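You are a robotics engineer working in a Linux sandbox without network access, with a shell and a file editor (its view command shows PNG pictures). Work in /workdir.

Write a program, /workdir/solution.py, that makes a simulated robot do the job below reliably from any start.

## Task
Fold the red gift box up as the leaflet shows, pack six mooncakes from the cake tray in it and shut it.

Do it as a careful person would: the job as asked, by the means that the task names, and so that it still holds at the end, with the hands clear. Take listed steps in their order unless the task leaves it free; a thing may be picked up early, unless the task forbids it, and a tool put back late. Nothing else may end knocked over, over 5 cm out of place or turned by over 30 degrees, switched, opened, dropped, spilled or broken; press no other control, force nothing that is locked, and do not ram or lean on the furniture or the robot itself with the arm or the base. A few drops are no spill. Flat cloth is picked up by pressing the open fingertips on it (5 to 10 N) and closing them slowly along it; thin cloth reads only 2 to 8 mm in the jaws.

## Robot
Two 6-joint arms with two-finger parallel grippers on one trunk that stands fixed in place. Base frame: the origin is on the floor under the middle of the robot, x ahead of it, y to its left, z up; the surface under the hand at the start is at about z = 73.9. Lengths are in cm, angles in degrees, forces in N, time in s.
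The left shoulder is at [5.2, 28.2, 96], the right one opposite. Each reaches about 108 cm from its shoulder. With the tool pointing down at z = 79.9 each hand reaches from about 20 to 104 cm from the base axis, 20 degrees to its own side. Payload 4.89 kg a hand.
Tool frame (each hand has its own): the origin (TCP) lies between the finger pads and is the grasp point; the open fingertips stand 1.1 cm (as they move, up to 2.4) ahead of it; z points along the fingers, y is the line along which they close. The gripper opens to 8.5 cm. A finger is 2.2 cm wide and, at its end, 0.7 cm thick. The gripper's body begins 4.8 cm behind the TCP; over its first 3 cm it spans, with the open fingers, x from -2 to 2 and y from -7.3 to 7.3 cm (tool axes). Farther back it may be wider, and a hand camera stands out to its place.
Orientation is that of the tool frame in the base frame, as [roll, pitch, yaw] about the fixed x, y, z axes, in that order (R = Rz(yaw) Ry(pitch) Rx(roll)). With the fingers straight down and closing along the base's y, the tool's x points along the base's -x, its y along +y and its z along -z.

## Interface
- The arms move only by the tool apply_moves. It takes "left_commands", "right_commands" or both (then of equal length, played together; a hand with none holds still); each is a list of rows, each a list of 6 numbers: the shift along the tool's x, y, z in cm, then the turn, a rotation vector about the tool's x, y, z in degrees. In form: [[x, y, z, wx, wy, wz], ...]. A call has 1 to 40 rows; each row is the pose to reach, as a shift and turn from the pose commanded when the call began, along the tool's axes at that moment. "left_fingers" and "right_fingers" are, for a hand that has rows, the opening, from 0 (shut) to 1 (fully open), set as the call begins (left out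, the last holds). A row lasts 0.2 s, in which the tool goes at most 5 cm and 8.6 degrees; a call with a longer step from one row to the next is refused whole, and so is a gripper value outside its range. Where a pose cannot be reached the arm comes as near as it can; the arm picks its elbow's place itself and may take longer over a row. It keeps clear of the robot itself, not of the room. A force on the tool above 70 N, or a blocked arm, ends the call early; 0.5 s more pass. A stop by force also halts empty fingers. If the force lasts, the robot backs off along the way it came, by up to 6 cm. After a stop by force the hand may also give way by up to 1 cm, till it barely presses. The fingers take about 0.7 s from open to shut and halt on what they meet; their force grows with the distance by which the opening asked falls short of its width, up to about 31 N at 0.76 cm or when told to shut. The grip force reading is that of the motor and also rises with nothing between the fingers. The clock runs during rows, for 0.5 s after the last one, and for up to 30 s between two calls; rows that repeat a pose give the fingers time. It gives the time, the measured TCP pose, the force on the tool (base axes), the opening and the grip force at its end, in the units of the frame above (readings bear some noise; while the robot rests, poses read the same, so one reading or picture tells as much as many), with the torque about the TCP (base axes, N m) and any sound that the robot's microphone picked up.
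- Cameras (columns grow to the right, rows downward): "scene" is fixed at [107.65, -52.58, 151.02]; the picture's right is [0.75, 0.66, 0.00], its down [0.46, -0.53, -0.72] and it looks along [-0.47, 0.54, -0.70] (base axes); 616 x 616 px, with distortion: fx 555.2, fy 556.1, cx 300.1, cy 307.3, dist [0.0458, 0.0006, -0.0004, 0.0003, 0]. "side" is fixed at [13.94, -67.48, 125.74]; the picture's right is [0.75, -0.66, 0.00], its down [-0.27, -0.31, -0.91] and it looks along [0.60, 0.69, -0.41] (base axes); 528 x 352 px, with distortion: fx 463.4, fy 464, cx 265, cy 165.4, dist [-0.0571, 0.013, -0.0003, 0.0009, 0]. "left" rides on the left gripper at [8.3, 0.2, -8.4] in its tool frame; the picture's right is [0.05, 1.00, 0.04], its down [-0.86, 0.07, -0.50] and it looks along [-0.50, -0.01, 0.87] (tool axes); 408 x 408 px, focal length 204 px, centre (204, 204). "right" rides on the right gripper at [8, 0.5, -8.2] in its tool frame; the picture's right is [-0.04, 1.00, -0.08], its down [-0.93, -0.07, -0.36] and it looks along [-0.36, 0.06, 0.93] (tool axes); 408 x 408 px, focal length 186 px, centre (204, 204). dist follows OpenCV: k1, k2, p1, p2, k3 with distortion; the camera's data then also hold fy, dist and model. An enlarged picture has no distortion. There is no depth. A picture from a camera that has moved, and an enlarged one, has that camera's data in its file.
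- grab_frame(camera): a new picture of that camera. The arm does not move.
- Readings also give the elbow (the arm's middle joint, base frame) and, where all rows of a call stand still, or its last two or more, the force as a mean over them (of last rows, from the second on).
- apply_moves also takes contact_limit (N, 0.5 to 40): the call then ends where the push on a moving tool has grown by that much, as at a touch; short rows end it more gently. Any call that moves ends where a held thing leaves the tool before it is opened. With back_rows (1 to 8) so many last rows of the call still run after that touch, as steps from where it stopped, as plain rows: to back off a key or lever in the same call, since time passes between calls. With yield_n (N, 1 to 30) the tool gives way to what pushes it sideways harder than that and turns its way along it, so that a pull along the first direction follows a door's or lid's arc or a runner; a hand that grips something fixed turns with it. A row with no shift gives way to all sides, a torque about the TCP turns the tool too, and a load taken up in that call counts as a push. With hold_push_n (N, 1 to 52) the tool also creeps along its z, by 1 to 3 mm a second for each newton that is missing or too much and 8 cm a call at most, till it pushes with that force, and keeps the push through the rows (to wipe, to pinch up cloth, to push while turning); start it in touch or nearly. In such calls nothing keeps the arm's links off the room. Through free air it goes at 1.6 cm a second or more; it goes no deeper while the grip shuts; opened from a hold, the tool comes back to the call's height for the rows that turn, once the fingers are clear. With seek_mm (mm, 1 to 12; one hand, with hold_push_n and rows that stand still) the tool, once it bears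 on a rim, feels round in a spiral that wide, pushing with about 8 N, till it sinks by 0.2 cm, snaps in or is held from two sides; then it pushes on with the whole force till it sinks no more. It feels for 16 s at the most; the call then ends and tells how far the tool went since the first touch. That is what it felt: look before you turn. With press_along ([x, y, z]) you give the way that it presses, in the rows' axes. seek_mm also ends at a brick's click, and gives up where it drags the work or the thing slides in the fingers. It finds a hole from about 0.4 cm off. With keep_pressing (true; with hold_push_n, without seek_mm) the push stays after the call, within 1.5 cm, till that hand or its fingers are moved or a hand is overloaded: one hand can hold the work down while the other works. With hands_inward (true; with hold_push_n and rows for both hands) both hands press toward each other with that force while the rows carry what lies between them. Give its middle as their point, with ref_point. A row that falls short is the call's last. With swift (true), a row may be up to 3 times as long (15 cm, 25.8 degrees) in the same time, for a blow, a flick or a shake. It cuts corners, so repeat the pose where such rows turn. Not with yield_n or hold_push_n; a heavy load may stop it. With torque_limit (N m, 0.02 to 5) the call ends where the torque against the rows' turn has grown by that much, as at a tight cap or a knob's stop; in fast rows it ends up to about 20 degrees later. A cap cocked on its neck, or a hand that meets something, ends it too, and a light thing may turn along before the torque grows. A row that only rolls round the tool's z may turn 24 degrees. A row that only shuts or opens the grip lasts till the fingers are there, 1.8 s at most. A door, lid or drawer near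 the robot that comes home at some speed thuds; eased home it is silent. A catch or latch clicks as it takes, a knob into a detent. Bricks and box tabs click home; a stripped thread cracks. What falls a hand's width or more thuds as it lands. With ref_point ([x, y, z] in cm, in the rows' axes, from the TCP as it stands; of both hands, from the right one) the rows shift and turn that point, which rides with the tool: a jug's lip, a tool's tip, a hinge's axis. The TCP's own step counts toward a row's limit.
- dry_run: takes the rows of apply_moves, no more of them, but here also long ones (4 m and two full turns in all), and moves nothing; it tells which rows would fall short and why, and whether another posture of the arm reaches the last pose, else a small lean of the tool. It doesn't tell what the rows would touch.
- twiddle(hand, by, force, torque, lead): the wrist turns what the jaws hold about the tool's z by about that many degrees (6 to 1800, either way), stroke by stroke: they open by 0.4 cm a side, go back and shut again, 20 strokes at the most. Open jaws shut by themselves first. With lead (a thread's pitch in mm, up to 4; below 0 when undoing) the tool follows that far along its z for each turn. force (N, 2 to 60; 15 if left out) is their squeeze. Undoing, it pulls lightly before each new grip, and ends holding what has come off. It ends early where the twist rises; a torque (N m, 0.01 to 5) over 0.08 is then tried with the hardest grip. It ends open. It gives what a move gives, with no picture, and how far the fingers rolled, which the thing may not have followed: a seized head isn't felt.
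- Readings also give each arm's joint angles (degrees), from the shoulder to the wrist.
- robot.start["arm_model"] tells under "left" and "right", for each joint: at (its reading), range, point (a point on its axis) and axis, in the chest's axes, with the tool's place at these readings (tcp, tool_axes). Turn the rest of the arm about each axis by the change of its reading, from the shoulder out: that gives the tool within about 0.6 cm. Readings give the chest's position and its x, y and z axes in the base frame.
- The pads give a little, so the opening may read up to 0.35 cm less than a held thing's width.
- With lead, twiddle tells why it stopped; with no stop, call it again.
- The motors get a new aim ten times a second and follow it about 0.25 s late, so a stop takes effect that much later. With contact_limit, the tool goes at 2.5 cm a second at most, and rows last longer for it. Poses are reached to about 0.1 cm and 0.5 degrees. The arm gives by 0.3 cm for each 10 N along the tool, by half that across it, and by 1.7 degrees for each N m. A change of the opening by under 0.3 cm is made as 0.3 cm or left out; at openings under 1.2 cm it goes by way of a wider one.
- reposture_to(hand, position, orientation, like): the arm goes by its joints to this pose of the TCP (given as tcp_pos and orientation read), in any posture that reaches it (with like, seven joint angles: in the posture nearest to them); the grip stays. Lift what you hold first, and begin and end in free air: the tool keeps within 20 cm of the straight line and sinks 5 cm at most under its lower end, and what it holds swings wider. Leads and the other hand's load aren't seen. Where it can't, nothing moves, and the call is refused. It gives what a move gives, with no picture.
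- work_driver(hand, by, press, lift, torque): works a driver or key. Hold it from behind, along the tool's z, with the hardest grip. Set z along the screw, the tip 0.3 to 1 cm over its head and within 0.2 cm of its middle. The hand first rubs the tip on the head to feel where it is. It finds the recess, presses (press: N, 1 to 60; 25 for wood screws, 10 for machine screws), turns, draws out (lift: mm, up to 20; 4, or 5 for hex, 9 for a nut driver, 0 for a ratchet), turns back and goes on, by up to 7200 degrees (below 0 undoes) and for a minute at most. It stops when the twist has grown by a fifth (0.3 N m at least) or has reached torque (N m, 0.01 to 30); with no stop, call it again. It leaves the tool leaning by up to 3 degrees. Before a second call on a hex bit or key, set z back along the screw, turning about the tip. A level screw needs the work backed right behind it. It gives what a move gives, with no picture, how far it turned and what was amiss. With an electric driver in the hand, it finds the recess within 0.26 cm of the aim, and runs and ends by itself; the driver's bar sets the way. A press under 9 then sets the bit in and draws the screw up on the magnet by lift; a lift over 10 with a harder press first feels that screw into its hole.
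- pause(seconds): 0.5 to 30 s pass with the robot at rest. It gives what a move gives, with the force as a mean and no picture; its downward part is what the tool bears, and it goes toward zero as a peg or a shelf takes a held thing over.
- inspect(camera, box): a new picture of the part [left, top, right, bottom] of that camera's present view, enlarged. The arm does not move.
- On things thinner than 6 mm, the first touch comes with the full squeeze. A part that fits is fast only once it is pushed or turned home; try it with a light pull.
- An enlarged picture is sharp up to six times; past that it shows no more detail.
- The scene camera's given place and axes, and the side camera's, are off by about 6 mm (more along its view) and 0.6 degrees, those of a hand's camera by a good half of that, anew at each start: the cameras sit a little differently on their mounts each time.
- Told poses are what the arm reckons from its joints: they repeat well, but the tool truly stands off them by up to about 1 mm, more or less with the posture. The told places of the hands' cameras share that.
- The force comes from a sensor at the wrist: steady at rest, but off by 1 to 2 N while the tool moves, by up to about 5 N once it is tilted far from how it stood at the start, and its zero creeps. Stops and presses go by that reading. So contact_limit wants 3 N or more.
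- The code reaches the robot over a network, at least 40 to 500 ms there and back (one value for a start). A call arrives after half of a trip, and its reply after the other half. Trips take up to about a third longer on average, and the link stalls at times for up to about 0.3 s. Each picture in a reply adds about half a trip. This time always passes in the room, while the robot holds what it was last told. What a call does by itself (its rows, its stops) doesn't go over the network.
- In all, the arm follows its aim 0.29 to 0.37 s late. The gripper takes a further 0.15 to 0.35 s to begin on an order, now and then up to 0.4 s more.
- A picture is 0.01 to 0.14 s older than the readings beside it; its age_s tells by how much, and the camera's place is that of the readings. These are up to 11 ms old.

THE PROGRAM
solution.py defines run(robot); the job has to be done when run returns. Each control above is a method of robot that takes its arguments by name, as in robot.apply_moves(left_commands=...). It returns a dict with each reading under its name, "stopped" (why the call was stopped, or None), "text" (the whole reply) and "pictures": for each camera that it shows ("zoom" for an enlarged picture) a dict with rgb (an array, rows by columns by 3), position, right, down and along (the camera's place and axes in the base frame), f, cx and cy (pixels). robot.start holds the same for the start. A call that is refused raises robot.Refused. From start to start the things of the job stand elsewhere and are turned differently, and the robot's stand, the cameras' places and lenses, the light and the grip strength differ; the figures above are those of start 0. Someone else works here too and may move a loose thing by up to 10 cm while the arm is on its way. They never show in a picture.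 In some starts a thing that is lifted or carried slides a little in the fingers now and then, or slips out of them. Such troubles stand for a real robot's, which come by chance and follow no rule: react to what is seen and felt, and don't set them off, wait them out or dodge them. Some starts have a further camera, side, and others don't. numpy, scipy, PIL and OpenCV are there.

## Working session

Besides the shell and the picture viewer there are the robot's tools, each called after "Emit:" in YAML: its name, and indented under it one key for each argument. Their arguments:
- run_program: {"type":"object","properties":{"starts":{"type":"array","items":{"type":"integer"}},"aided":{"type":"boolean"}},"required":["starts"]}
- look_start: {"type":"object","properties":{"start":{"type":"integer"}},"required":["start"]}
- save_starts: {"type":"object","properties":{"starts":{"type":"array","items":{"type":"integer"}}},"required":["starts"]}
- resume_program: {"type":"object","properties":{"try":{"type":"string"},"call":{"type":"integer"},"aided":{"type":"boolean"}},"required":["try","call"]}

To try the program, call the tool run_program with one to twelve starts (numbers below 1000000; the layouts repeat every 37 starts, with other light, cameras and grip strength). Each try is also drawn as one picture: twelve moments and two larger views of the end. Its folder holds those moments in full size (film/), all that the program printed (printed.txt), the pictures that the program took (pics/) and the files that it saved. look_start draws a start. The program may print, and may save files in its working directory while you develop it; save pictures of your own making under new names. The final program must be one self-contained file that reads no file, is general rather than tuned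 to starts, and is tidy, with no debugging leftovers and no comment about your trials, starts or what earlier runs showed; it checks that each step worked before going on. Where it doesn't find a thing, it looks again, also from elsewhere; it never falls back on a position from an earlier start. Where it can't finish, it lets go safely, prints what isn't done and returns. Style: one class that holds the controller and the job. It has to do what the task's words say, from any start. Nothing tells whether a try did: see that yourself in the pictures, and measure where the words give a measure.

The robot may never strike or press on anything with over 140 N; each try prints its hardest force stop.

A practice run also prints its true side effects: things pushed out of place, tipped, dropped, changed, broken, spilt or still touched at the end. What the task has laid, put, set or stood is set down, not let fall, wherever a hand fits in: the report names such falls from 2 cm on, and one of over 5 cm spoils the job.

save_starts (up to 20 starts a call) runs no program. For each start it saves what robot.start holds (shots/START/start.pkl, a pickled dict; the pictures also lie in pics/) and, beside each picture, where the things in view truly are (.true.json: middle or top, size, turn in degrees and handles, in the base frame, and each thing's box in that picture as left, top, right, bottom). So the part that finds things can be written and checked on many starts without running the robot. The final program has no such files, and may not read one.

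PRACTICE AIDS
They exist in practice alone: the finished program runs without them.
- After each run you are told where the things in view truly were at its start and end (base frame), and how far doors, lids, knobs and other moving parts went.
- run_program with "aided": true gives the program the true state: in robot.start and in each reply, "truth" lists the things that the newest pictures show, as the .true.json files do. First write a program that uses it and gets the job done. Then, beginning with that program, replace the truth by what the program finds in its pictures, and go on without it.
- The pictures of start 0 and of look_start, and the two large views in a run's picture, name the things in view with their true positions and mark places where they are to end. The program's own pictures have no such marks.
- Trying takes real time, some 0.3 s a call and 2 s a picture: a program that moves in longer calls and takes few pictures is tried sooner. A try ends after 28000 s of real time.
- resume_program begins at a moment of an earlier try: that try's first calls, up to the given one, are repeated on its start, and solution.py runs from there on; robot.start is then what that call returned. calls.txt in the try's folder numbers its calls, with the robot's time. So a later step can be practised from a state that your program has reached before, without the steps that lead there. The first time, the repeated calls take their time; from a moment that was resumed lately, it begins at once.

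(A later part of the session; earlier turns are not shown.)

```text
truly, at the start (base frame, cm): red gift box middle [60.8, 37.5, 74.4], turned 19.0 degrees; mooncake middle [86.3, 9.8, 76.0], turned 66.0 degrees; red gift box inside top [60.7, 37.7, 74.5], turned 19.0 degrees; mooncake middle [76.1, 7.6, 76.0], turned -97.0 degrees; mooncake middle [80.3, 14.6, 76.0], turned -38.0 degrees; mooncake middle [80.9, 4.4, 76.0], turned -170.0 degrees; mooncake middle [76.0, 1.4, 76.0], turned 34.0 degrees; mooncake middle [70.6, 3.6, 76.0], turned -119.0 degrees; red gift box left side middle [49.2, 33.6, 74.4], turned to -0.0 degrees (shut 90.0, open 0.0); red gift box left back ear middle [46.1, 42.8, 74.4], turned to 0.0 degrees (shut 90.0, open 0.0); red gift box back wall middle [57.6, 46.8, 74.4], turned to -0.0 degrees (shut 90.0, open 0.0); red gift box front wall middle [64.0, 28.3, 74.4], turned to -0.0 degrees (shut 90.0, open 0.0); red gift box left front ear middle [52.5, 24.2, 74.4], turned to -0.0 degrees (shut 90.0, open 0.0); red gift box lid middle [54.5, 55.8, 74.4], turned to 0.0 degrees (shut 90.0, open 0.0); red gift box left lid wing middle [43.8, 52.5, 74.4], turned to 0.0 degrees (shut 90.0, open 0.0); red gift box wall top middle [64.9, 25.6, 74.4], turned to -0.0 degrees (shut 90.0, open 0.0)
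truly, at the end (base frame, cm): red gift box middle [63.0, 25.7, 74.4], turned 10.0 degrees; mooncake middle [68.0, 29.4, 75.8], turned -43.0 degrees; red gift box inside top [63.0, 25.8, 74.5], turned 10.0 degrees; mooncake middle [68.9, 24.0, 75.8], turned -101.0 degrees; mooncake middle [62.6, 28.3, 75.8], turned -93.0 degrees; mooncake middle [63.5, 23.1, 75.8], turned 14.0 degrees; mooncake middle [57.4, 27.3, 75.8], turned -175.0 degrees; mooncake middle [58.2, 22.1, 75.8], turned 62.0 degrees; red gift box left back ear middle [55.1, 31.3, 77.0], turned to 92.1 degrees (shut 90.0, open 0.0); red gift box back wall middle [61.7, 32.9, 77.0], turned to 87.8 degrees (shut 90.0, open 0.0); red gift box left lid wing middle [54.0, 24.3, 77.8], turned to 92.0 degrees (shut 90.0, open 0.0); red gift box left side middle [53.5, 24.0, 77.0], turned to 89.6 degrees (shut 90.0, open 0.0); red gift box right back ear middle [68.6, 33.7, 77.0], turned to 92.1 degrees (shut 90.0, open 0.0); red gift box lid middle [62.9, 26.3, 79.8], turned to 90.8 degrees (shut 90.0, open 0.0); red gift box right lid wing middle [72.0, 27.5, 77.8], turned to 92.0 degrees (shut 90.0, open 0.0); red gift box left front ear middle [57.7, 17.7, 77.0], turned to 89.6 degrees (shut 90.0, open 0.0)
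truly, parts that move: red gift box left side turns from 90 (shut) to 0 (open) degrees: -0 at the start, -0 to 158.5 on the way, 89.6 at the end; red gift box left back ear turns from 90 (shut) to 0 (open) degrees: 0 at the start, -53.7 to 171.3 on the way, 92.1 at the end; red gift box back wall turns from 90 (shut) to 0 (open) degrees: -0 at the start, -0.6 to 90.5 on the way, 87.8 at the end; red gift box front wall turns from 90 (shut) to 0 (open) degrees: -0 at the start, -0 to 90.5 on the way, 89.5 at the end; red gift box left front ear turns from 90 (shut) to 0 (open) degrees: -0 at the start, -53.8 to 170.4 on the way, 89.6 at the end; red gift box lid turns from 90 (shut) to 0 (open) degrees: 0 at the start, -0.6 to 90.8 on the way, 90.8 at the end; red gift box left lid wing turns from 90 (shut) to 0 (open) degrees: 0 at the start, 0 to 172 on the way, 92 at the end; red gift box wall top turns from 90 (shut) to 0 (open) degrees: -0 at the start, -0 to 102.2 on the way, 93.2 at the end
The box is folded, packed with six mooncakes and shut.

start 7422: the program ran to its end; ended at 1120 s after 729 calls; force stops 0; side effects: none; picture: runs/086_start7422/film.png
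truly, at the start (base frame, cm): red gift box middle [66.2, 22.6, 74.4], turned 13.0 degrees; mooncake middle [69.5, -8.2, 76.1], turned 137.0 degrees; red gift box inside top [66.2, 22.8, 74.5], turned 13.0 degrees; mooncake middle [71.6, -0.6, 76.1], turned 52.0 degrees; mooncake middle [79.6, -14.9, 76.1], turned -122.0 degrees; mooncake middle [78.5, -2.1, 76.1], turned 148.0 degrees; mooncake middle [70.9, -14.8, 76.1], turned 78.0 degrees; mooncake middle [77.7, -8.3, 76.1], turned -94.0 degrees; cake tray middle [74.9, -8.9, 74.9], turned 5.0 degrees; red gift box left back ear middle [52.1, 29.4, 74.4], turned to 0.0 degrees (shut 90.0, open 0.0); red gift box left side middle [54.3, 19.9, 74.4], turned to -0.0 degrees (shut 90.0, open 0.0); red gift box left lid wing middle [50.8, 39.2, 74.4], turned to 0.0 degrees (shut 90.0, open 0.0); red gift box back wall middle [64.0, 32.2, 74.4], turned to -0.0 degrees (shut 90.0, open 0.0); red gift box lid middle [61.8, 41.4, 74.4], turned to 0.0 degrees (shut 90.0, open 0.0); red gift box left front ear middle [56.6, 10.2, 74.4], turned to -0.0 degrees (shut 90.0, open 0.0); red gift box inner wall middle [69.7, 7.6, 74.4], turned to -0.0 degrees (shut 90.0, open 0.0)
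truly, at the end (base frame, cm): red gift box middle [66.2, 22.5, 74.4], turned -7.0 degrees; mooncake middle [71.9, 24.5, 75.9], turned 45.0 degrees; red gift box inside top [66.2, 22.6, 74.5], turned -7.0 degrees; mooncake middle [71.4, 19.1, 75.9], turned 142.0 degrees; mooncake middle [66.4, 25.1, 75.9], turned 131.0 degrees; mooncake middle [66.0, 19.7, 75.9], turned -101.0 degrees; mooncake middle [60.9, 25.6, 75.9], turned 71.0 degrees; mooncake middle [60.5, 20.3, 75.9], turned -128.0 degrees; red gift box left back ear middle [60.3, 30.2, 77.0], turned to 90.6 degrees (shut 90.0, open 0.0); red gift box left lid wing middle [57.1, 23.7, 77.9], turned to 90.8 degrees (shut 90.0, open 0.0); red gift box left side middle [56.7, 23.6, 77.1], turned to 89.7 degrees (shut 90.0, open 0.0); red gift box back wall middle [67.1, 29.7, 77.1], turned to 87.7 degrees (shut 90.0, open 0.0); cake tray middle [74.9, -8.9, 74.9], turned 5.0 degrees; red gift box lid middle [66.3, 23.0, 79.9], turned to 90.2 degrees (shut 90.0, open 0.0); red gift box right back ear middle [73.8, 28.5, 77.0], turned to 90.7 degrees (shut 90.0, open 0.0); red gift box left front ear middle [58.7, 16.3, 77.0], turned to 89.6 degrees (shut 90.0, open 0.0)
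truly, parts that move: red gift box left back ear turns from 90 (shut) to 0 (open) degrees: 0 at the start, -48 to 170.1 on the way, 90.6 at the end; red gift box left side turns from 90 (shut) to 0 (open) degrees: -0 at the start, -0 to 156.9 on the way, 89.7 at the end; red gift box left lid wing turns from 90 (shut) to 0 (open) degrees: 0 at the start, 0 to 172 on the way, 90.8 at the end; red gift box back wall turns from 90 (shut) to 0 (open) degrees: -0 at the start, -0.1 to 90.5 on the way, 87.7 at the end; red gift box lid turns from 90 (shut) to 0 (open) degrees: 0 at the start, -0.5 to 90.2 on the way, 90.2 at the end; red gift box left front ear turns from 90 (shut) to 0 (open) degrees: -0 at the start, -48.1 to 172 on the way, 89.6 at the end; red gift box inner wall turns from 90 (shut) to 0 (open) degrees: -0 at the start, -0 to 127.6 on the way, 85.7 at the end; red gift box front wall turns from 90 (shut) to 0 (open) degrees: -0 at the start, -0 to 90.6 on the way, 89.5 at the end
The box is folded, packed with six mooncakes and shut.

start 7425: the program ran to its end; ended at 901 s after 588 calls; force stops 0; side effects: none; picture: runs/086_start7425/film.png
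truly, at the start (base frame, cm): red gift box middle [62.8, 25.2, 74.8], turned 17.0 degrees; mooncake middle [72.7, -14.1, 76.3], turned -62.0 degrees; red gift box inside top [62.8, 25.3, 74.9], turned 17.0 degrees; mooncake middle [68.6, -9.5, 76.3], turned 11.0 degrees; mooncake middle [79.1, -1.0, 76.3], turned -146.0 degrees; mooncake middle [82.9, -7.3, 76.3], turned 93.0 degrees; mooncake middle [72.6, -4.7, 76.3], turned -91.0 degrees; mooncake middle [77.1, -10.1, 76.3], turned 47.0 degrees; red gift box left back ear middle [48.3, 31.0, 74.8], turned to 0.0 degrees (shut 90.0, open 0.0); red gift box left side middle [51.2, 21.6, 74.8], turned to 0.0 degrees (shut 90.0, open 0.0); red gift box back wall middle [60.0, 34.6, 74.8], turned to -0.0 degrees (shut 90.0, open 0.0); red gift box left lid wing middle [46.3, 40.7, 74.8], turned to 0.0 degrees (shut 90.0, open 0.0); red gift box lid middle [57.2, 43.6, 74.8], turned to 0.0 degrees (shut 90.0, open 0.0); red gift box left front ear middle [54.1, 12.2, 74.8], turned to -0.0 degrees (shut 90.0, open 0.0); red gift box front wall middle [65.7, 15.8, 74.8], turned to -0.0 degrees (shut 90.0, open 0.0); red gift box right back ear middle [71.6, 38.1, 74.8], turned to 0.0 degrees (shut 90.0, open 0.0)
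truly, at the end (base frame, cm): red gift box middle [60.4, 25.1, 74.8], turned 17.0 degrees; mooncake middle [65.0, 29.4, 76.1], turned -145.0 degrees; red gift box inside top [60.4, 25.3, 74.9], turned 17.0 degrees; mooncake middle [66.5, 24.0, 76.1], turned -104.0 degrees; mooncake middle [59.6, 27.7, 76.1], turned -2.0 degrees; mooncake middle [61.2, 22.5, 76.1], turned 33.0 degrees; mooncake middle [54.5, 26.2, 76.1], turned 94.0 degrees; mooncake middle [56.1, 21.0, 76.1], turned -61.0 degrees; red gift box left back ear middle [51.9, 29.8, 77.4], turned to 91.4 degrees (shut 90.0, open 0.0); red gift box back wall middle [58.3, 32.2, 77.4], turned to 87.7 degrees (shut 90.0, open 0.0); red gift box right back ear middle [65.0, 33.7, 77.4], turned to 91.4 degrees (shut 90.0, open 0.0); red gift box left lid wing middle [51.5, 22.6, 78.3], turned to 90.6 degrees (shut 90.0, open 0.0); red gift box lid middle [60.2, 25.7, 80.3], turned to 89.7 degrees (shut 90.0, open 0.0); red gift box left side middle [51.2, 22.4, 77.4], turned to 89.3 degrees (shut 90.0, open 0.0); red gift box right lid wing middle [69.2, 27.9, 78.3], turned to 90.7 degrees (shut 90.0, open 0.0); cake tray middle [75.8, -8.2, 75.2], turned -53.0 degrees
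truly, parts that move: red gift box left back ear turns from 90 (shut) to 0 (open) degrees: 0 at the start, -50.8 to 171.2 on the way, 91.4 at the end; red gift box left side turns from 90 (shut) to 0 (open) degrees: 0 at the start, 0 to 157.7 on the way, 89.3 at the end; red gift box back wall turns from 90 (shut) to 0 (open) degrees: -0 at the start, -0.1 to 90.5 on the way, 87.7 at the end; red gift box left lid wing turns from 90 (shut) to 0 (open) degrees: 0 at the start, 0 to 172 on the way, 90.6 at the end; red gift box lid turns from 90 (shut) to 0 (open) degrees: 0 at the start, -0.2 to 89.7 on the way, 89.7 at the end; red gift box left front ear turns from 90 (shut) to 0 (open) degrees: -0 at the start, -50.9 to 171.1 on the way, 89.6 at the end; red gift box front wall turns from 90 (shut) to 0 (open) degrees: -0 at the start, -0 to 90.5 on the way, 89.5 at the end; red gift box right back ear turns from 90 (shut) to 0 (open) degrees: 0 at the start, -42.8 to 171.1 on the way, 91.4 at the end
The box is folded, packed with six mooncakes and shut.

start 7428: the program ran to its end; ended at 1096 s after 720 calls; force stops 0; side effects: none; picture: runs/086_start7428/film.png
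truly, at the start (base frame, cm): red gift box middle [82.4, -2.0, 74.1], turned -11.0 degrees; mooncake middle [82.2, -35.2, 75.7], turned 57.0 degrees; red gift box inside top [82.4, -1.8, 74.2], turned -11.0 degrees; mooncake middle [82.6, -26.8, 75.7], turned -120.0 degrees; mooncake middle [90.1, -29.2, 75.7], turned 1.0 degrees; mooncake middle [81.5, -43.3, 75.7], turned 83.0 degrees; mooncake middle [90.0, -43.3, 75.7], turned 171.0 degrees; mooncake middle [88.7, -36.8, 75.7], turned -140.0 degrees; red gift box left side middle [70.4, 0.5, 74.1], turned to 0.0 degrees (shut 90.0, open 0.0); red gift box left front ear middle [68.5, -9.2, 74.1], turned to -0.0 degrees (shut 90.0, open 0.0); red gift box left back ear middle [72.4, 10.0, 74.1], turned to 0.0 degrees (shut 90.0, open 0.0); red gift box left lid wing middle [75.3, 19.5, 74.1], turned to 0.0 degrees (shut 90.0, open 0.0); red gift box front wall middle [80.4, -11.6, 74.1], turned to -0.0 degrees (shut 90.0, open 0.0); red gift box wall top middle [79.9, -14.4, 74.1], turned to -0.0 degrees (shut 90.0, open 0.0); red gift box back wall middle [84.4, 7.7, 74.1], turned to -0.0 degrees (shut 90.0, open 0.0); red gift box inner wall middle [79.3, -17.1, 74.1], turned to -0.0 degrees (shut 90.0, open 0.0)
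truly, at the end (base frame, cm): red gift box middle [76.9, 9.4, 74.1], turned -2.0 degrees; mooncake middle [82.3, 12.2, 75.5], turned -122.0 degrees; red gift box inside top [77.0, 9.5, 74.2], turned -2.0 degrees; mooncake middle [82.1, 6.8, 75.5], turned -2.0 degrees; mooncake middle [76.8, 12.3, 75.5], turned 58.0 degrees; mooncake middle [76.8, 6.8, 75.5], turned -142.0 degrees; mooncake middle [71.5, 12.3, 75.5], turned 82.0 degrees; mooncake middle [71.5, 7.0, 75.5], turned 110.0 degrees; red gift box left back ear middle [70.3, 16.6, 76.7], turned to 89.5 degrees (shut 90.0, open 0.0); red gift box back wall middle [77.1, 16.7, 76.7], turned to 87.5 degrees (shut 90.0, open 0.0); red gift box left front ear middle [70.1, 2.6, 76.7], turned to 89.6 degrees (shut 90.0, open 0.0); red gift box left lid wing middle [67.7, 9.8, 77.8], turned to 90.5 degrees (shut 90.0, open 0.0); red gift box left side middle [67.3, 9.7, 76.7], turned to 89.4 degrees (shut 90.0, open 0.0); cake tray middle [86.4, -34.7, 74.5], turned -7.0 degrees; red gift box wall top middle [76.8, 2.4, 79.3], turned to 84.9 degrees (shut 90.0, open 0.0); red gift box front wall middle [76.8, 2.2, 76.7], turned to 89.5 degrees (shut 90.0, open 0.0)
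truly, parts that move: red gift box left side turns from 90 (shut) to 0 (open) degrees: 0 at the start, 0 to 155.5 on the way, 89.4 at the end; red gift box left front ear turns from 90 (shut) to 0 (open) degrees: -0 at the start, -42.6 to 171.3 on the way, 89.6 at the end; red gift box left back ear turns from 90 (shut) to 0 (open) degrees: 0 at the start, -42.5 to 171.1 on the way, 89.5 at the end; red gift box left lid wing turns from 90 (shut) to 0 (open) degrees: 0 at the start, -0.4 to 172 on the way, 90.5 at the end; red gift box front wall turns from 90 (shut) to 0 (open) degrees: -0 at the start, -0 to 90.5 on the way, 89.5 at the end; red gift box wall top turns from 90 (shut) to 0 (open) degrees: -0 at the start, -0 to 88.2 on the way, 84.9 at the end; red gift box back wall turns from 90 (shut) to 0 (open) degrees: -0 at the start, -0.2 to 90.5 on the way, 87.5 at the end; red gift box inner wall turns from 90 (shut) to 0 (open) degrees: -0 at the start, -0 to 127.5 on the way, 94.2 at the end
The box is folded, packed with six mooncakes and shut.

start 7431: the program ran to its end; ended at 1247 s after 722 calls; force stops 0; side effects: none; picture: runs/086_start7431/film.png
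truly, at the start (base frame, cm): red gift box middle [78.4, 26.9, 74.5], turned 30.0 degrees; mooncake middle [77.7, -18.8, 76.1], turned -163.0 degrees; red gift box inside top [78.4, 27.0, 74.6], turned 30.0 degrees; mooncake middle [70.6, -18.5, 76.1], turned 157.0 degrees; mooncake middle [80.0, -11.8, 76.1], turned -94.0 degrees; mooncake middle [84.7, -20.4, 76.1], turned 129.0 degrees; mooncake middle [86.5, -13.5, 76.1], turned -42.0 degrees; mooncake middle [72.6, -13.2, 76.1], turned -63.0 degrees; red gift box left side middle [67.8, 20.9, 74.5], turned to 0.0 degrees (shut 90.0, open 0.0); red gift box left back ear middle [63.0, 29.4, 74.5], turned to 0.0 degrees (shut 90.0, open 0.0); red gift box left front ear middle [72.8, 12.3, 74.5], turned to -0.0 degrees (shut 90.0, open 0.0); red gift box left lid wing middle [58.9, 38.4, 74.5], turned to 0.0 degrees (shut 90.0, open 0.0); red gift box back wall middle [73.5, 35.5, 74.5], turned to -0.0 degrees (shut 90.0, open 0.0); red gift box front wall middle [83.3, 18.4, 74.5], turned to -0.0 degrees (shut 90.0, open 0.0); red gift box wall top middle [84.7, 16.0, 74.5], turned to -0.0 degrees (shut 90.0, open 0.0); red gift box inner wall middle [86.1, 13.5, 74.5], turned to -0.0 degrees (shut 90.0, open 0.0)
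truly, at the end (base frame, cm): red gift box middle [65.2, 20.6, 74.5], turned 11.0 degrees; mooncake middle [70.2, 24.3, 75.9], turned -66.0 degrees; red gift box inside top [65.2, 20.7, 74.6], turned 11.0 degrees; mooncake middle [71.0, 18.9, 75.9], turned -98.0 degrees; mooncake middle [64.8, 23.2, 75.9], turned 154.0 degrees; mooncake middle [65.7, 17.9, 75.9], turned -46.0 degrees; mooncake middle [59.4, 22.1, 75.9], turned -167.0 degrees; mooncake middle [60.4, 16.8, 75.9], turned 126.0 degrees; red gift box left back ear middle [57.1, 26.1, 77.1], turned to 91.7 degrees (shut 90.0, open 0.0); red gift box back wall middle [63.8, 27.8, 77.1], turned to 87.7 degrees (shut 90.0, open 0.0); red gift box left lid wing middle [56.1, 19.0, 78.0], turned to 91.3 degrees (shut 90.0, open 0.0); red gift box right back ear middle [70.6, 28.7, 77.1], turned to 91.7 degrees (shut 90.0, open 0.0); red gift box left side middle [55.7, 18.8, 77.1], turned to 89.6 degrees (shut 90.0, open 0.0); red gift box lid middle [65.1, 21.2, 80.0], turned to 89.6 degrees (shut 90.0, open 0.0); cake tray middle [79.3, -16.2, 74.9], turned 90.0 degrees; red gift box right lid wing middle [74.2, 22.5, 78.0], turned to 91.4 degrees (shut 90.0, open 0.0)
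truly, parts that move: red gift box left side turns from 90 (shut) to 0 (open) degrees: 0 at the start, 0 to 156.4 on the way, 89.6 at the end; red gift box left back ear turns from 90 (shut) to 0 (open) degrees: 0 at the start, -46.4 to 169.3 on the way, 91.7 at the end; red gift box left front ear turns from 90 (shut) to 0 (open) degrees: -0 at the start, -46.4 to 170.7 on the way, 89.6 at the end; red gift box left lid wing turns from 90 (shut) to 0 (open) degrees: 0 at the start, 0 to 172 on the way, 91.3 at the end; red gift box back wall turns from 90 (shut) to 0 (open) degrees: -0 at the start, -0.1 to 90.5 on the way, 87.7 at the end; red gift box front wall turns from 90 (shut) to 0 (open) degrees: -0 at the start, -0 to 90.6 on the way, 89.5 at the end; red gift box wall top turns from 90 (shut) to 0 (open) degrees: -0 at the start, -0 to 102 on the way, 93.3 at the end; red gift box inner wall turns from 90 (shut) to 0 (open) degrees: -0 at the start, -0 to 106.6 on the way, 85.9 at the end
The box is folded, packed with six mooncakes and shut.

start 7434: the program ran to its end; ended at 1120 s after 605 calls; force stops 0; side effects: none; picture: runs/086_start7434/film.png
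truly, at the start (base frame, cm): red gift box middle [76.4, 26.8, 73.8], turned 18.0 degrees; mooncake middle [72.1, -12.9, 75.4], turned -58.0 degrees; red gift box inside top [76.3, 27.0, 73.9], turned 18.0 degrees; mooncake middle [74.7, -4.8, 75.4], turned -73.0 degrees; mooncake middle [78.7, -18.2, 75.4], turned -3.0 degrees; mooncake middle [72.8, -19.8, 75.4], turned 126.0 degrees; mooncake middle [79.9, -11.3, 75.4], turned -175.0 degrees; mooncake middle [68.8, -4.9, 75.4], turned -101.0 degrees; red gift box left side middle [64.8, 23.1, 73.8], turned to 0.0 degrees (shut 90.0, open 0.0); red gift box left back ear middle [61.8, 32.4, 73.8], turned to 0.0 degrees (shut 90.0, open 0.0); red gift box left front ear middle [67.8, 13.7, 73.8], turned to -0.0 degrees (shut 90.0, open 0.0); red gift box back wall middle [73.4, 36.2, 73.8], turned to -0.0 degrees (shut 90.0, open 0.0); red gift box front wall middle [79.4, 17.5, 73.8], turned to -0.0 degrees (shut 90.0, open 0.0); cake tray middle [74.7, -12.1, 74.2], turned 21.0 degrees; red gift box wall top middle [80.3, 14.8, 73.8], turned to -0.0 degrees (shut 90.0, open 0.0); red gift box left lid wing middle [59.6, 42.0, 73.8], turned to 0.0 degrees (shut 90.0, open 0.0)
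truly, at the end (base frame, cm): red gift box middle [69.9, 17.0, 73.8], turned 9.0 degrees; mooncake middle [75.0, 20.6, 75.3], turned -107.0 degrees; red gift box inside top [69.9, 17.1, 73.9], turned 9.0 degrees; mooncake middle [75.8, 15.1, 75.3], turned -80.0 degrees; mooncake middle [69.7, 19.7, 75.3], turned 180.0 degrees; mooncake middle [70.4, 14.3, 75.3], turned -64.0 degrees; mooncake middle [64.4, 18.8, 75.3], turned -9.0 degrees; mooncake middle [65.0, 13.4, 75.3], turned 121.0 degrees; red gift box left back ear middle [62.1, 22.7, 76.4], turned to 90.8 degrees (shut 90.0, open 0.0); cake tray middle [74.7, -12.1, 74.2], turned 21.0 degrees; red gift box back wall middle [68.7, 24.2, 76.4], turned to 87.7 degrees (shut 90.0, open 0.0); red gift box left lid wing middle [60.8, 15.7, 77.3], turned to 91.9 degrees (shut 90.0, open 0.0); red gift box left side middle [60.4, 15.5, 76.4], turned to 89.7 degrees (shut 90.0, open 0.0); red gift box right back ear middle [75.6, 24.9, 76.4], turned to 90.6 degrees (shut 90.0, open 0.0); red gift box lid middle [69.8, 17.5, 79.2], turned to 90.0 degrees (shut 90.0, open 0.0); red gift box left front ear middle [64.4, 9.0, 76.4], turned to 89.6 degrees (shut 90.0, open 0.0)
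truly, parts that move: red gift box left side turns from 90 (shut) to 0 (open) degrees: 0 at the start, 0 to 156.8 on the way, 89.7 at the end; red gift box left back ear turns from 90 (shut) to 0 (open) degrees: 0 at the start, -47.3 to 169.3 on the way, 90.8 at the end; red gift box left front ear turns from 90 (shut) to 0 (open) degrees: -0 at the start, -46.8 to 172 on the way, 89.6 at the end; red gift box back wall turns from 90 (shut) to 0 (open) degrees: -0 at the start, -0.3 to 90.5 on the way, 87.7 at the end; red gift box front wall turns from 90 (shut) to 0 (open) degrees: -0 at the start, -0 to 90.5 on the way, 89.5 at the end; red gift box wall top turns from 90 (shut) to 0 (open) degrees: -0 at the start, -0 to 88.3 on the way, 86.1 at the end; red gift box left lid wing turns from 90 (shut) to 0 (open) degrees: 0 at the start, 0 to 172 on the way, 91.9 at the end; red gift box right side turns from 90 (shut) to 0 (open) degrees: 0 at the start, 0 to 154.7 on the way, 89.1 at the end
The box is folded, packed with six mooncakes and shut.
```

```bash
cd /workdir && cat slips.py; echo ------; python slips.py 086; echo ------; cat ends.py; python ends.py 086; md5sum solution.py final_v7.py; for d in runs/086_*; do echo $d $(wc -l < $d/printed.txt) $(head -c 200 $d/printed.txt); done
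```

```text
# counts the grips on cakes in a try from its calls: long runs of short apply_moves calls after a hand picture
import glob,sys,os
for d in sorted(glob.glob('/workdir/runs/'+sys.argv[1]+'*')):
    C=[l.split() for l in open(d+'/calls.txt')]
    fs=sorted(glob.glob(d+'/pics/*.png'),key=lambda f:int(os.path.basename(f).split('_')[0]))
    fs=iter(os.path.basename(f).split('_')[1][0] for f in fs if not os.path.basename(f).startswith('000'))
    s=''.join('.' if c[3] in('apply_moves','pause') else next(fs) for c in C)
    import re
    grips=len(re.findall(r'\.([lr])\.\1\.{8,}',s)); counts=len(re.findall(r'\.([lr])\.+\1zlrz',s)); views=len(re.findall(r'\.([lr])\.+\1z',s))
    print(d[14:],'grips',grips,'counts',counts,'finds',views-counts,'<--' if (grips,counts)!=(6,1) else '',end=' | ')
------
086_start7401 grips 6 counts 1 finds 1  | 086_start7404 grips 6 counts 1 finds 1  | 086_start7407 grips 6 counts 1 finds 1  | 086_start7410 grips 6 counts 1 finds 2  | 086_start7413 grips 6 counts 1 finds 1  | 086_start7416 grips 6 counts 1 finds 1  | 086_start7419 grips 6 counts 1 finds 1  | 086_start7422 grips 6 counts 1 finds 1  | 086_start7425 grips 6 counts 1 finds 1  | 086_start7428 grips 6 counts 2 finds 2 <-- | 086_start7431 grips 6 counts 1 finds 1  | 086_start7434 grips 6 counts 1 finds 1  | ------
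from rv import *
ims=[]
for d in sorted(glob.glob(f'runs/{sys.argv[1]}_*')):
    fs=sorted(glob.glob(d+'/pics/*zoom*.png') or glob.glob(d+'/pics/*scene*.png'),key=lambda f:int(os.path.basename(f).split('_')[0]))
    im=np.array(Image.open(fs[-1]).convert('RGB')); h=im.shape[0]; im=im[int(.22*h):int(.82*h),int(.24*h):int(.84*h)].copy()
    cv2.putText(im,d.split('start')[1],(5,25),0,0.9,(255,255,0),2); ims.append(im)
mont(ims,4,340)
a8b4cc3050eb817b0df4686f7b449b48  solution.py
a8b4cc3050eb817b0df4686f7b449b48  final_v7.py
runs/086_start7401 1 The box is folded, packed with six mooncakes and shut.
runs/086_start7404 1 The box is folded, packed with six mooncakes and shut.
runs/086_start7407 1 The box is folded, packed with six mooncakes and shut.
runs/086_start7410 1 The box is folded, packed with six mooncakes and shut.
runs/086_start7413 1 The box is folded, packed with six mooncakes and shut.
runs/086_start7416 1 The box is folded, packed with six mooncakes and shut.
runs/086_start7419 1 The box is folded, packed with six mooncakes and shut.
runs/086_start7422 1 The box is folded, packed with six mooncakes and shut.
runs/086_start7425 1 The box is folded, packed with six mooncakes and shut.
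runs/086_start7428 1 The box is folded, packed with six mooncakes and shut.
runs/086_start7431 1 The box is folded, packed with six mooncakes and shut.
runs/086_start7434 1 The box is folded, packed with six mooncakes and shut.
```

View /workdir/v/m.png

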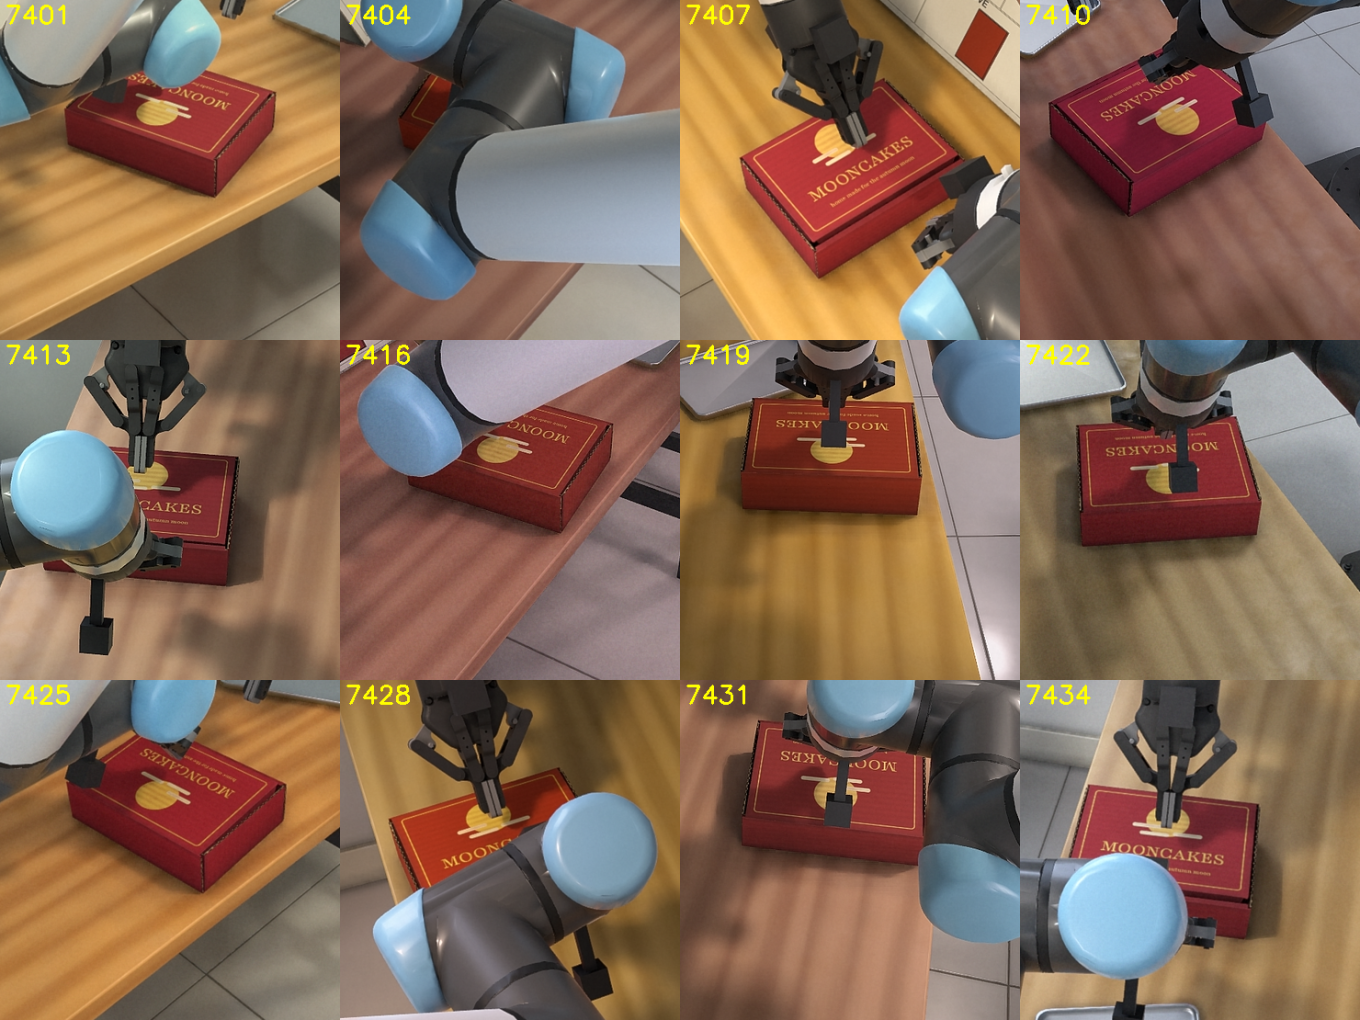

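```bash
cd /workdir && cat t52.py; echo -----; cat src/g_pack.py
```

```text
from rv import *
ims=[]
for run in sys.argv[1:]:
    d='/workdir/runs/'+run; C=[l.split() for l in open(d+'/calls.txt')]
    fs=sorted(glob.glob(d+'/pics/*.png'),key=lambda f:int(os.path.basename(f).split('_')[0])); it=iter(f for f in fs if not os.path.basename(f).startswith('000'))
    F=[None if c[3] in('apply_moves','pause') else next(it,None) for c in C]
    s=''.join('.' if f is None else os.path.basename(f).split('_')[1][0] for f in F)
    m=re.search(r'\.([lr])\.+\1zlrz',s); print(run,m.start(),re.sub(r'\.{6,}',lambda x:f'({len(x[0])})',s[max(0,m.start()-150):m.start()]),'>>',s[m.start():m.end()+14])
    finds=[x.start()+1 for x in re.finditer(r'\.([lr])\.+\1z\.',s)]
    before=[k for k in range(m.start()) if F[k]]
    ks=([k for k in finds if k<m.start()][-1:] or [k for k in before if s[k]=='z'][-2:-1])+before[-2:]+[k for k in finds if k>m.start()][:1]
    for k in ks:
        im=np.array(Image.open(F[k]).convert('RGB')); im=cv2.resize(im,(320,320),interpolation=cv2.INTER_AREA); cv2.putText(im,f'{run[9:]} {k+1}',(3,14),0,.5,(255,255,255),1); ims.append(im)
mont(ims,4,320)
-----

    # ---------------------------------------------------------------- packing

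    def in_box(self, point):
        return np.all(np.abs(carry(np.linalg.inv(self.box_frame()), point)[:2]) < (9.6, 7.2))

    def filled(self):
        """For each place in the box, whether a cake has been laid there."""
        return cdist(SLOTS, np.reshape(self.slots, (-1, 3))).all(1)

    def view_cakes(self, middle):
        """Views of a spot on the table from two sides and from afar."""
        hand, views = self.packer, []
        for yaw in (-60, 20):
            self.travel({hand: self.lookout(hand, middle, OUTWARD[hand] * yaw, 20)}, {hand: 8.5})
            views.append(self.snap(hand))
        return [*views, self.snap("scene", np.append(middle[:2], self.table))]

    def find_cakes(self):
        """Looks for the cakes that are not yet in the box, from above their last place and on the way to the box."""
        for middle in (self.tray, (self.tray + self.place[:2]) / 2, carry(self.box_frame(), -25 * Y)[:2]):
            views = self.view_cakes(middle)
            found = [cake for cake in self.spot_cakes(views, middle, 26)
                     if not self.in_box(cake) and self.inland(cake) > 0 and not self.looks_red(views, cake)]
            if found:
                self.cakes = self.measure_cakes(views[:2], found[:len(self.slots)], resize=len(found) >= CAKES)
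                self.tray = np.mean(self.cakes, 0)[:2]
                return
        raise RuntimeError("no further cake is to be found")

    def count_cakes(self):
        """Looks which places in the box are still empty, and notes the cakes that lie where none was laid."""
        views = self.view_cakes(self.place)[:2]
        self.look()
        found = [cake for cake in self.spot_cakes(views, self.place, 12, CARD)
                 if self.in_box(cake) and not self.looks_red(views, cake)][:CAKES]
        slack = 1.3 if len(found) == CAKES else 0.8
        apart = cdist(np.reshape(found, (-1, 3))[:, :2], carry(self.box_frame(), SLOTS)[:, :2]) > slack
        apart |= ~self.filled()
        self.slots = [slot for slot, empty in zip(SLOTS, apart.all(0)) if empty]
        self.cakes, self.axis = [cake for cake, astray in zip(found, apart.all(1)) if astray], None
        if self.slipped and self.slots:
            self.spot_standing(views, np.array(SLOTS)[self.filled()])

    def grasp_for(self, cake, slot):
        """The yaw and lean that reach a cake and its slot and leave the fingers most room, and that room."""
        yaws = np.arange(-90, 91, 15) - 30 * OUTWARD[self.packer]
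        if self.axis is not None:
            yaws = [yaw for yaw in range(-120, 121, 5) if abs(sin(yaw - self.axis)) < 0.2]
        options = list(itertools.product(yaws, CAKE_LEANS))
        picks = np.array([on_cake(cake + self.table * Z, *option) for option in options])
        drops = [self.box_frame() @ on_cake(slot, slot_yaw(slot), lean) for _, lean in options]
        opening = self.cake_size[0] + 1.1
        room = self.clearance([Part(self.packer, opening, [*(pose(4 * Z) @ picks), *drops])]).reshape(2, -1).min(0)
        others = [other + self.table * Z for other in self.cakes if other is not cake]
        others += list(carry(self.box_frame(), SLOTS)[self.filled()])
        things = np.vstack([carry(self.box_frame(), self.box_points(self.angles)),
                            *(other + COMPASS * self.cake_size[0] / 2 + 2 * Z for other in others)])
        spheres = self.hand_spheres(self.packer, opening)
        free = [np.min(cdist(carry(pick, spheres[:, :3]), things).min(1) - spheres[:, 3]) for pick in picks]
        effort = [abs(yaw - self.place[2] - slot_yaw(slot)) / 600 + lean / 50 for yaw, lean in options]
        failed = [sum(cos(yaw - tried) ** 4 for tried in self.tried) / 3 for yaw, _ in options]
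        best = np.argmax(3 * np.minimum(room, 0) + np.minimum(free, 0.5) - effort - failed)
        return *options[best], min(room[best], free[best])

    def order_cakes(self):
        """Puts first the cake that is best taken next, and a place that none of the others lies in the way of."""
        def urgency(cake):
            beyond_reach = max(0, -self.posture(self.packer, on_cake(cake + self.table * Z, 0, 0), 0)[2][0])
            return max(0, -self.grasp_for(cake, self.slots[0])[2]), -beyond_reach, np.linalg.norm(cake[:2] - self.place[:2])

        def crowding(slot):
            return sum(max(0, 5 - np.linalg.norm((carry(self.box_frame(), slot) - cake)[:2])) for cake in self.cakes[1:])

        self.cakes = sorted(self.cakes, key=urgency)
        self.slots = sorted(self.slots, key=crowding)

    def pick_cake(self, cake, yaw, lean):
        """Takes a cake; tells how many quarter turns it is from lying face up, or None if it has gone."""
        above = self.lifted(on_cake(cake + self.table * Z, yaw, lean), 12)
        self.travel({self.packer: above}, {self.packer: self.cake_size[0] + 1.1})
        quarters = 1
        for height in (3, 0):
            if self.axis is None:
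                views = [self.snap(self.packer)]
                seen = [spot for spot in self.spot_cakes(views, cake, 4, cake[2]) if np.linalg.norm(spot - cake) < 1]
                if not seen:
                    return None
                cake = self.measure_cakes(views, seen[:1])[0]
                quarters = 2 if self.slipped and not self.shows_pattern(views[0], cake) else 0
            if not self.move({self.packer: [on_cake(cake + (self.table + up) * Z, yaw, lean) for up in (3, height)]}, touch=4):
                raise RuntimeError("the fingers met something beside a cake")
        self.grip_cake()
        return quarters

    def mean_squeeze(self):
        """The force of the jaws on a cake, which is near the noise and so is read several times."""
        return np.mean([self.robot.pause(seconds=0.5)[self.packer + "_finger_force"] for _ in range(4)])

    def grip_cake(self):
        """Narrows the grip till it just bears the cake, and lifts that a little; a millimetre more would dent it."""
        hand, grasp = self.packer, self.aim[self.packer]
        for opening in self.cake_size[0] + np.arange(0.27, -0.9, -0.015):
            self.move(jaws={hand: opening}, dwell=2)
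            if self.squeeze(hand) > 0.6 and self.mean_squeeze() > 1.15:
                self.move({hand: [pose(Z) @ grasp]}, step=0.5)
                if self.mean_squeeze() > 0.9:
                    return
                self.move({hand: [grasp]}, step=0.5)
            self.move(jaws={hand: opening + 0.4}, dwell=1)  # the jaws make a small step only after a larger one
        raise RuntimeError("the jaws found no cake")

    def holds_cake(self):
        return self.squeeze(self.packer) > 0.65 or self.mean_squeeze() > 0.3

    def set_down(self, tcp):
        """Eases the hand down to a pose in the box frame and frees the cake; tells whether that was still in the jaws."""
        held = self.holds_cake()
        for height, step, touch in ((1.5, 1.5, None), (0, 0.15, 3)):
            if held:
                self.work({self.packer: [pose(height * Z) @ tcp]}, step=step, touch=touch)
                held = self.holds_cake()
        self.move(jaws={self.packer: self.jaws[self.packer] + 0.9}, dwell=2)
        self.slipped |= not held
        return held

    def lay_cake(self, foot, yaw, lean):
        """Carries the held cake to a point of the box frame, low but for the front wall, and sets it down."""
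        start = np.linalg.inv(self.box_frame()) @ self.aim[self.packer]
        low, high = TRAY + 2 * CAKE_MIDDLE + 0.8, WALL + 1.3
        crossing = np.array([[foot[0], -12, low], [foot[0], -12, high], [foot[0], -2.6, high]])
        inward = int(self.in_box(carry(self.box_frame(), foot))) - int(self.in_box(self.aim[self.packer][:3, 3]))
        path = [on_cake(stop, yaw, lean) for stop in (*(crossing[::inward] if inward else []), foot + low * Z)]
        start[2, 3] = path[0][2, 3]
        self.work({self.packer: [start, start, *path]}, step=2.5)
        return self.set_down(on_cake(foot, yaw, lean))

    def turning_spot(self):
        """A point before the box and a yaw, in the box frame, that leave room to tip a cake over, or None."""
        box, idle = self.box_frame(), Part(OTHER[self.packer], 8.5, [self.aim[OTHER[self.packer]]])
        solid = np.vstack([carry(box, self.box_points(self.angles)), *self.level_grid(self.place, 6, 2, WALL)]) + 2 * Z
        spots = np.array(list(itertools.product(range(-21, 19, 3), range(-13, -56, -3), [0])))
        options, rooms = list(itertools.product(spots[self.inland(carry(box, spots)) > 4], range(-120, 121, 20))), []
        for spot, yaw in options:
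            way = [on_cake(point + WALL * Z, yaw, 0) for point in np.linspace([spot[0], -12, 0], spot, 4) + 3 * Z]
            sweep = [on_cake(spot + Z, yaw, tilt) for tilt in QUARTER_TURN[::5]]
            rooms.append(self.clearance([Part(self.packer, 6, box @ np.array(way + sweep)), idle], obstacles=solid).min())
        best = np.argmax(np.minimum(rooms, 2) - [np.linalg.norm(spot) / 100 for spot, _ in options])
        return options[best] if rooms[best] > -0.6 else None

    def turn_over(self, spot, yaw, lean, quarters):
        """Lays the held cake on a spot, and there tips it by one or two quarter turns."""
        on_rim = spot + (self.cake_size[0] / 2 - CAKE_MIDDLE) * Z
        turns = [(spot, on_rim, 0.35), (on_rim, spot, -0.35)][-quarters:]
        held = self.lay_cake(turns[0][0], yaw, lean)
        for before, after, aside in turns:
            if held:
                deeper = pose([aside, 0, 0.4])  # the pads cover the cake's middle, and their corners clear the table
                self.work({self.packer: [on_cake(before, yaw, tilt) @ deeper for tilt in QUARTER_TURN[::-1] if tilt < lean]})
                self.grip_cake()
                self.work({self.packer: [on_cake(on_rim + Z / 2, yaw, tilt) @ deeper for tilt in QUARTER_TURN]}, step=1)
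                lean = QUARTER_TURN[-1]
                held = self.set_down(on_cake(after, yaw, lean) @ deeper)
        self.withdraw()
        self.cakes, self.axis = [carry(self.box_frame(), spot) - self.table * Z], None

    def pack_cake(self):
        """Takes one cake to an empty place, and looks into the box after a slip or a setback and after the last one."""
        ways = self.packing_ways()
        (index,), _ = self.rate(ways, [self.place])
        self.packer = ways[index][0].hand
        if self.setbacks and not self.cakes:
            self.count_cakes()
        if not self.cakes:
            self.find_cakes()
        self.order_cakes()
        slot = self.slots[0]
        yaw, lean, _ = self.grasp_for(self.cakes[0], slot)
        self.tried.append(yaw)
        quarters = self.pick_cake(self.cakes.pop(0), yaw, lean)
        if quarters:
            if spot := self.turning_spot():
                return self.turn_over(*spot, lean, quarters)
            print("There is no room to turn a fallen cake face up; it is packed as it lies.")
        laid = quarters is not None and self.lay_cake(slot, slot_yaw(slot), lean)
        if laid:
            self.slots, self.tried = self.slots[1:], []
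        self.withdraw()
        if laid and self.slots:
            self.look()
        else:
            self.count_cakes()

    # ---------------------------------------------------------------- the job

    def do_step(self, name, parts, expected):
        """Works one crease and sees that its panel stays where it should."""
        action, slack = {"side": (self.fold_up, 12), "wing": (self.fold_up, 7), "flap": (self.fold_up, 16),
                         "ear": (self.fold_ear, 20), "front": (self.raise_front, 15), "inner": (self.roll_front, 20),
                         "back": (self.crease_back, 12), "lid": (self.shut_lid, 5)}[name.removesuffix(" wall").split()[-1]]
        self.take_up(parts)
        self.bent.add(name)
        action(name, *parts)
        self.angles[name] = expected
        self.withdraw()
        outermost = "front wall" if name == "inner wall" else name
        self.look([outermost])
        if self.angles[outermost] < expected - slack:
            raise RuntimeError(f"the {name} did not stay folded")
        if name == "inner wall":
            self.angles |= dict.fromkeys(LOCKED, 90)
            self.bent -= LOCKED
        elif name == "back wall":
            self.bent.discard("flap")
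        elif name.endswith(("ear", "wing")):
            self.angles[name] = expected
            self.bent.remove(name)

    def let_go(self):
        """Opens the jaws a little and lifts the hands off the work."""
        self.move(jaws={hand: min(8.5, self.width(hand) + 1.3) for hand in HANDS}, dwell=2)
        self.withdraw()

    def do_job(self):
        """Goes through the leaflet's steps, packing the cakes before the last.

        After a setback it looks and tries again; after two it charts the table anew and tries another way.
        """
        self.survey()
        parts = None
        for _ in range(60):
            try:
                name, parts = self.choose(self.stages)
                if name == "lid" and self.slots:
                    self.pack_cake()
                    continue
                self.do_step(name, parts, self.stages[0][name])
                del self.stages[0][name]
                self.stages, self.setbacks = [stage for stage in self.stages if stage], 0
                if not self.stages:
                    return self.travel({})
            except RuntimeError:
                self.setbacks += 1
                if self.setbacks > 5:
                    raise
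                self.let_go()
                self.cakes = []
                self.look([name for name in PANELS if name in self.bent])
                if self.setbacks % 2 == 0:
                    self.chart_table(self.look_round(26))
                    self.ways = {name: [way for way in ways if way is not parts] or ways for name, ways in self.ways.items()}
        raise RuntimeError("the work makes no headway")

    def run(self):
        try:
            self.do_job()
            print("The box is folded, packed with six mooncakes and shut.")
        except (RuntimeError, ValueError, self.robot.Refused) as trouble:
            left = ", ".join(name for stage in self.stages for name in stage)
            print(f"Not done, as {trouble}. Still to fold: {left}. Cakes still to pack: {len(self.slots)}.")
            with contextlib.suppress(RuntimeError, self.robot.Refused):
                self.let_go()
```

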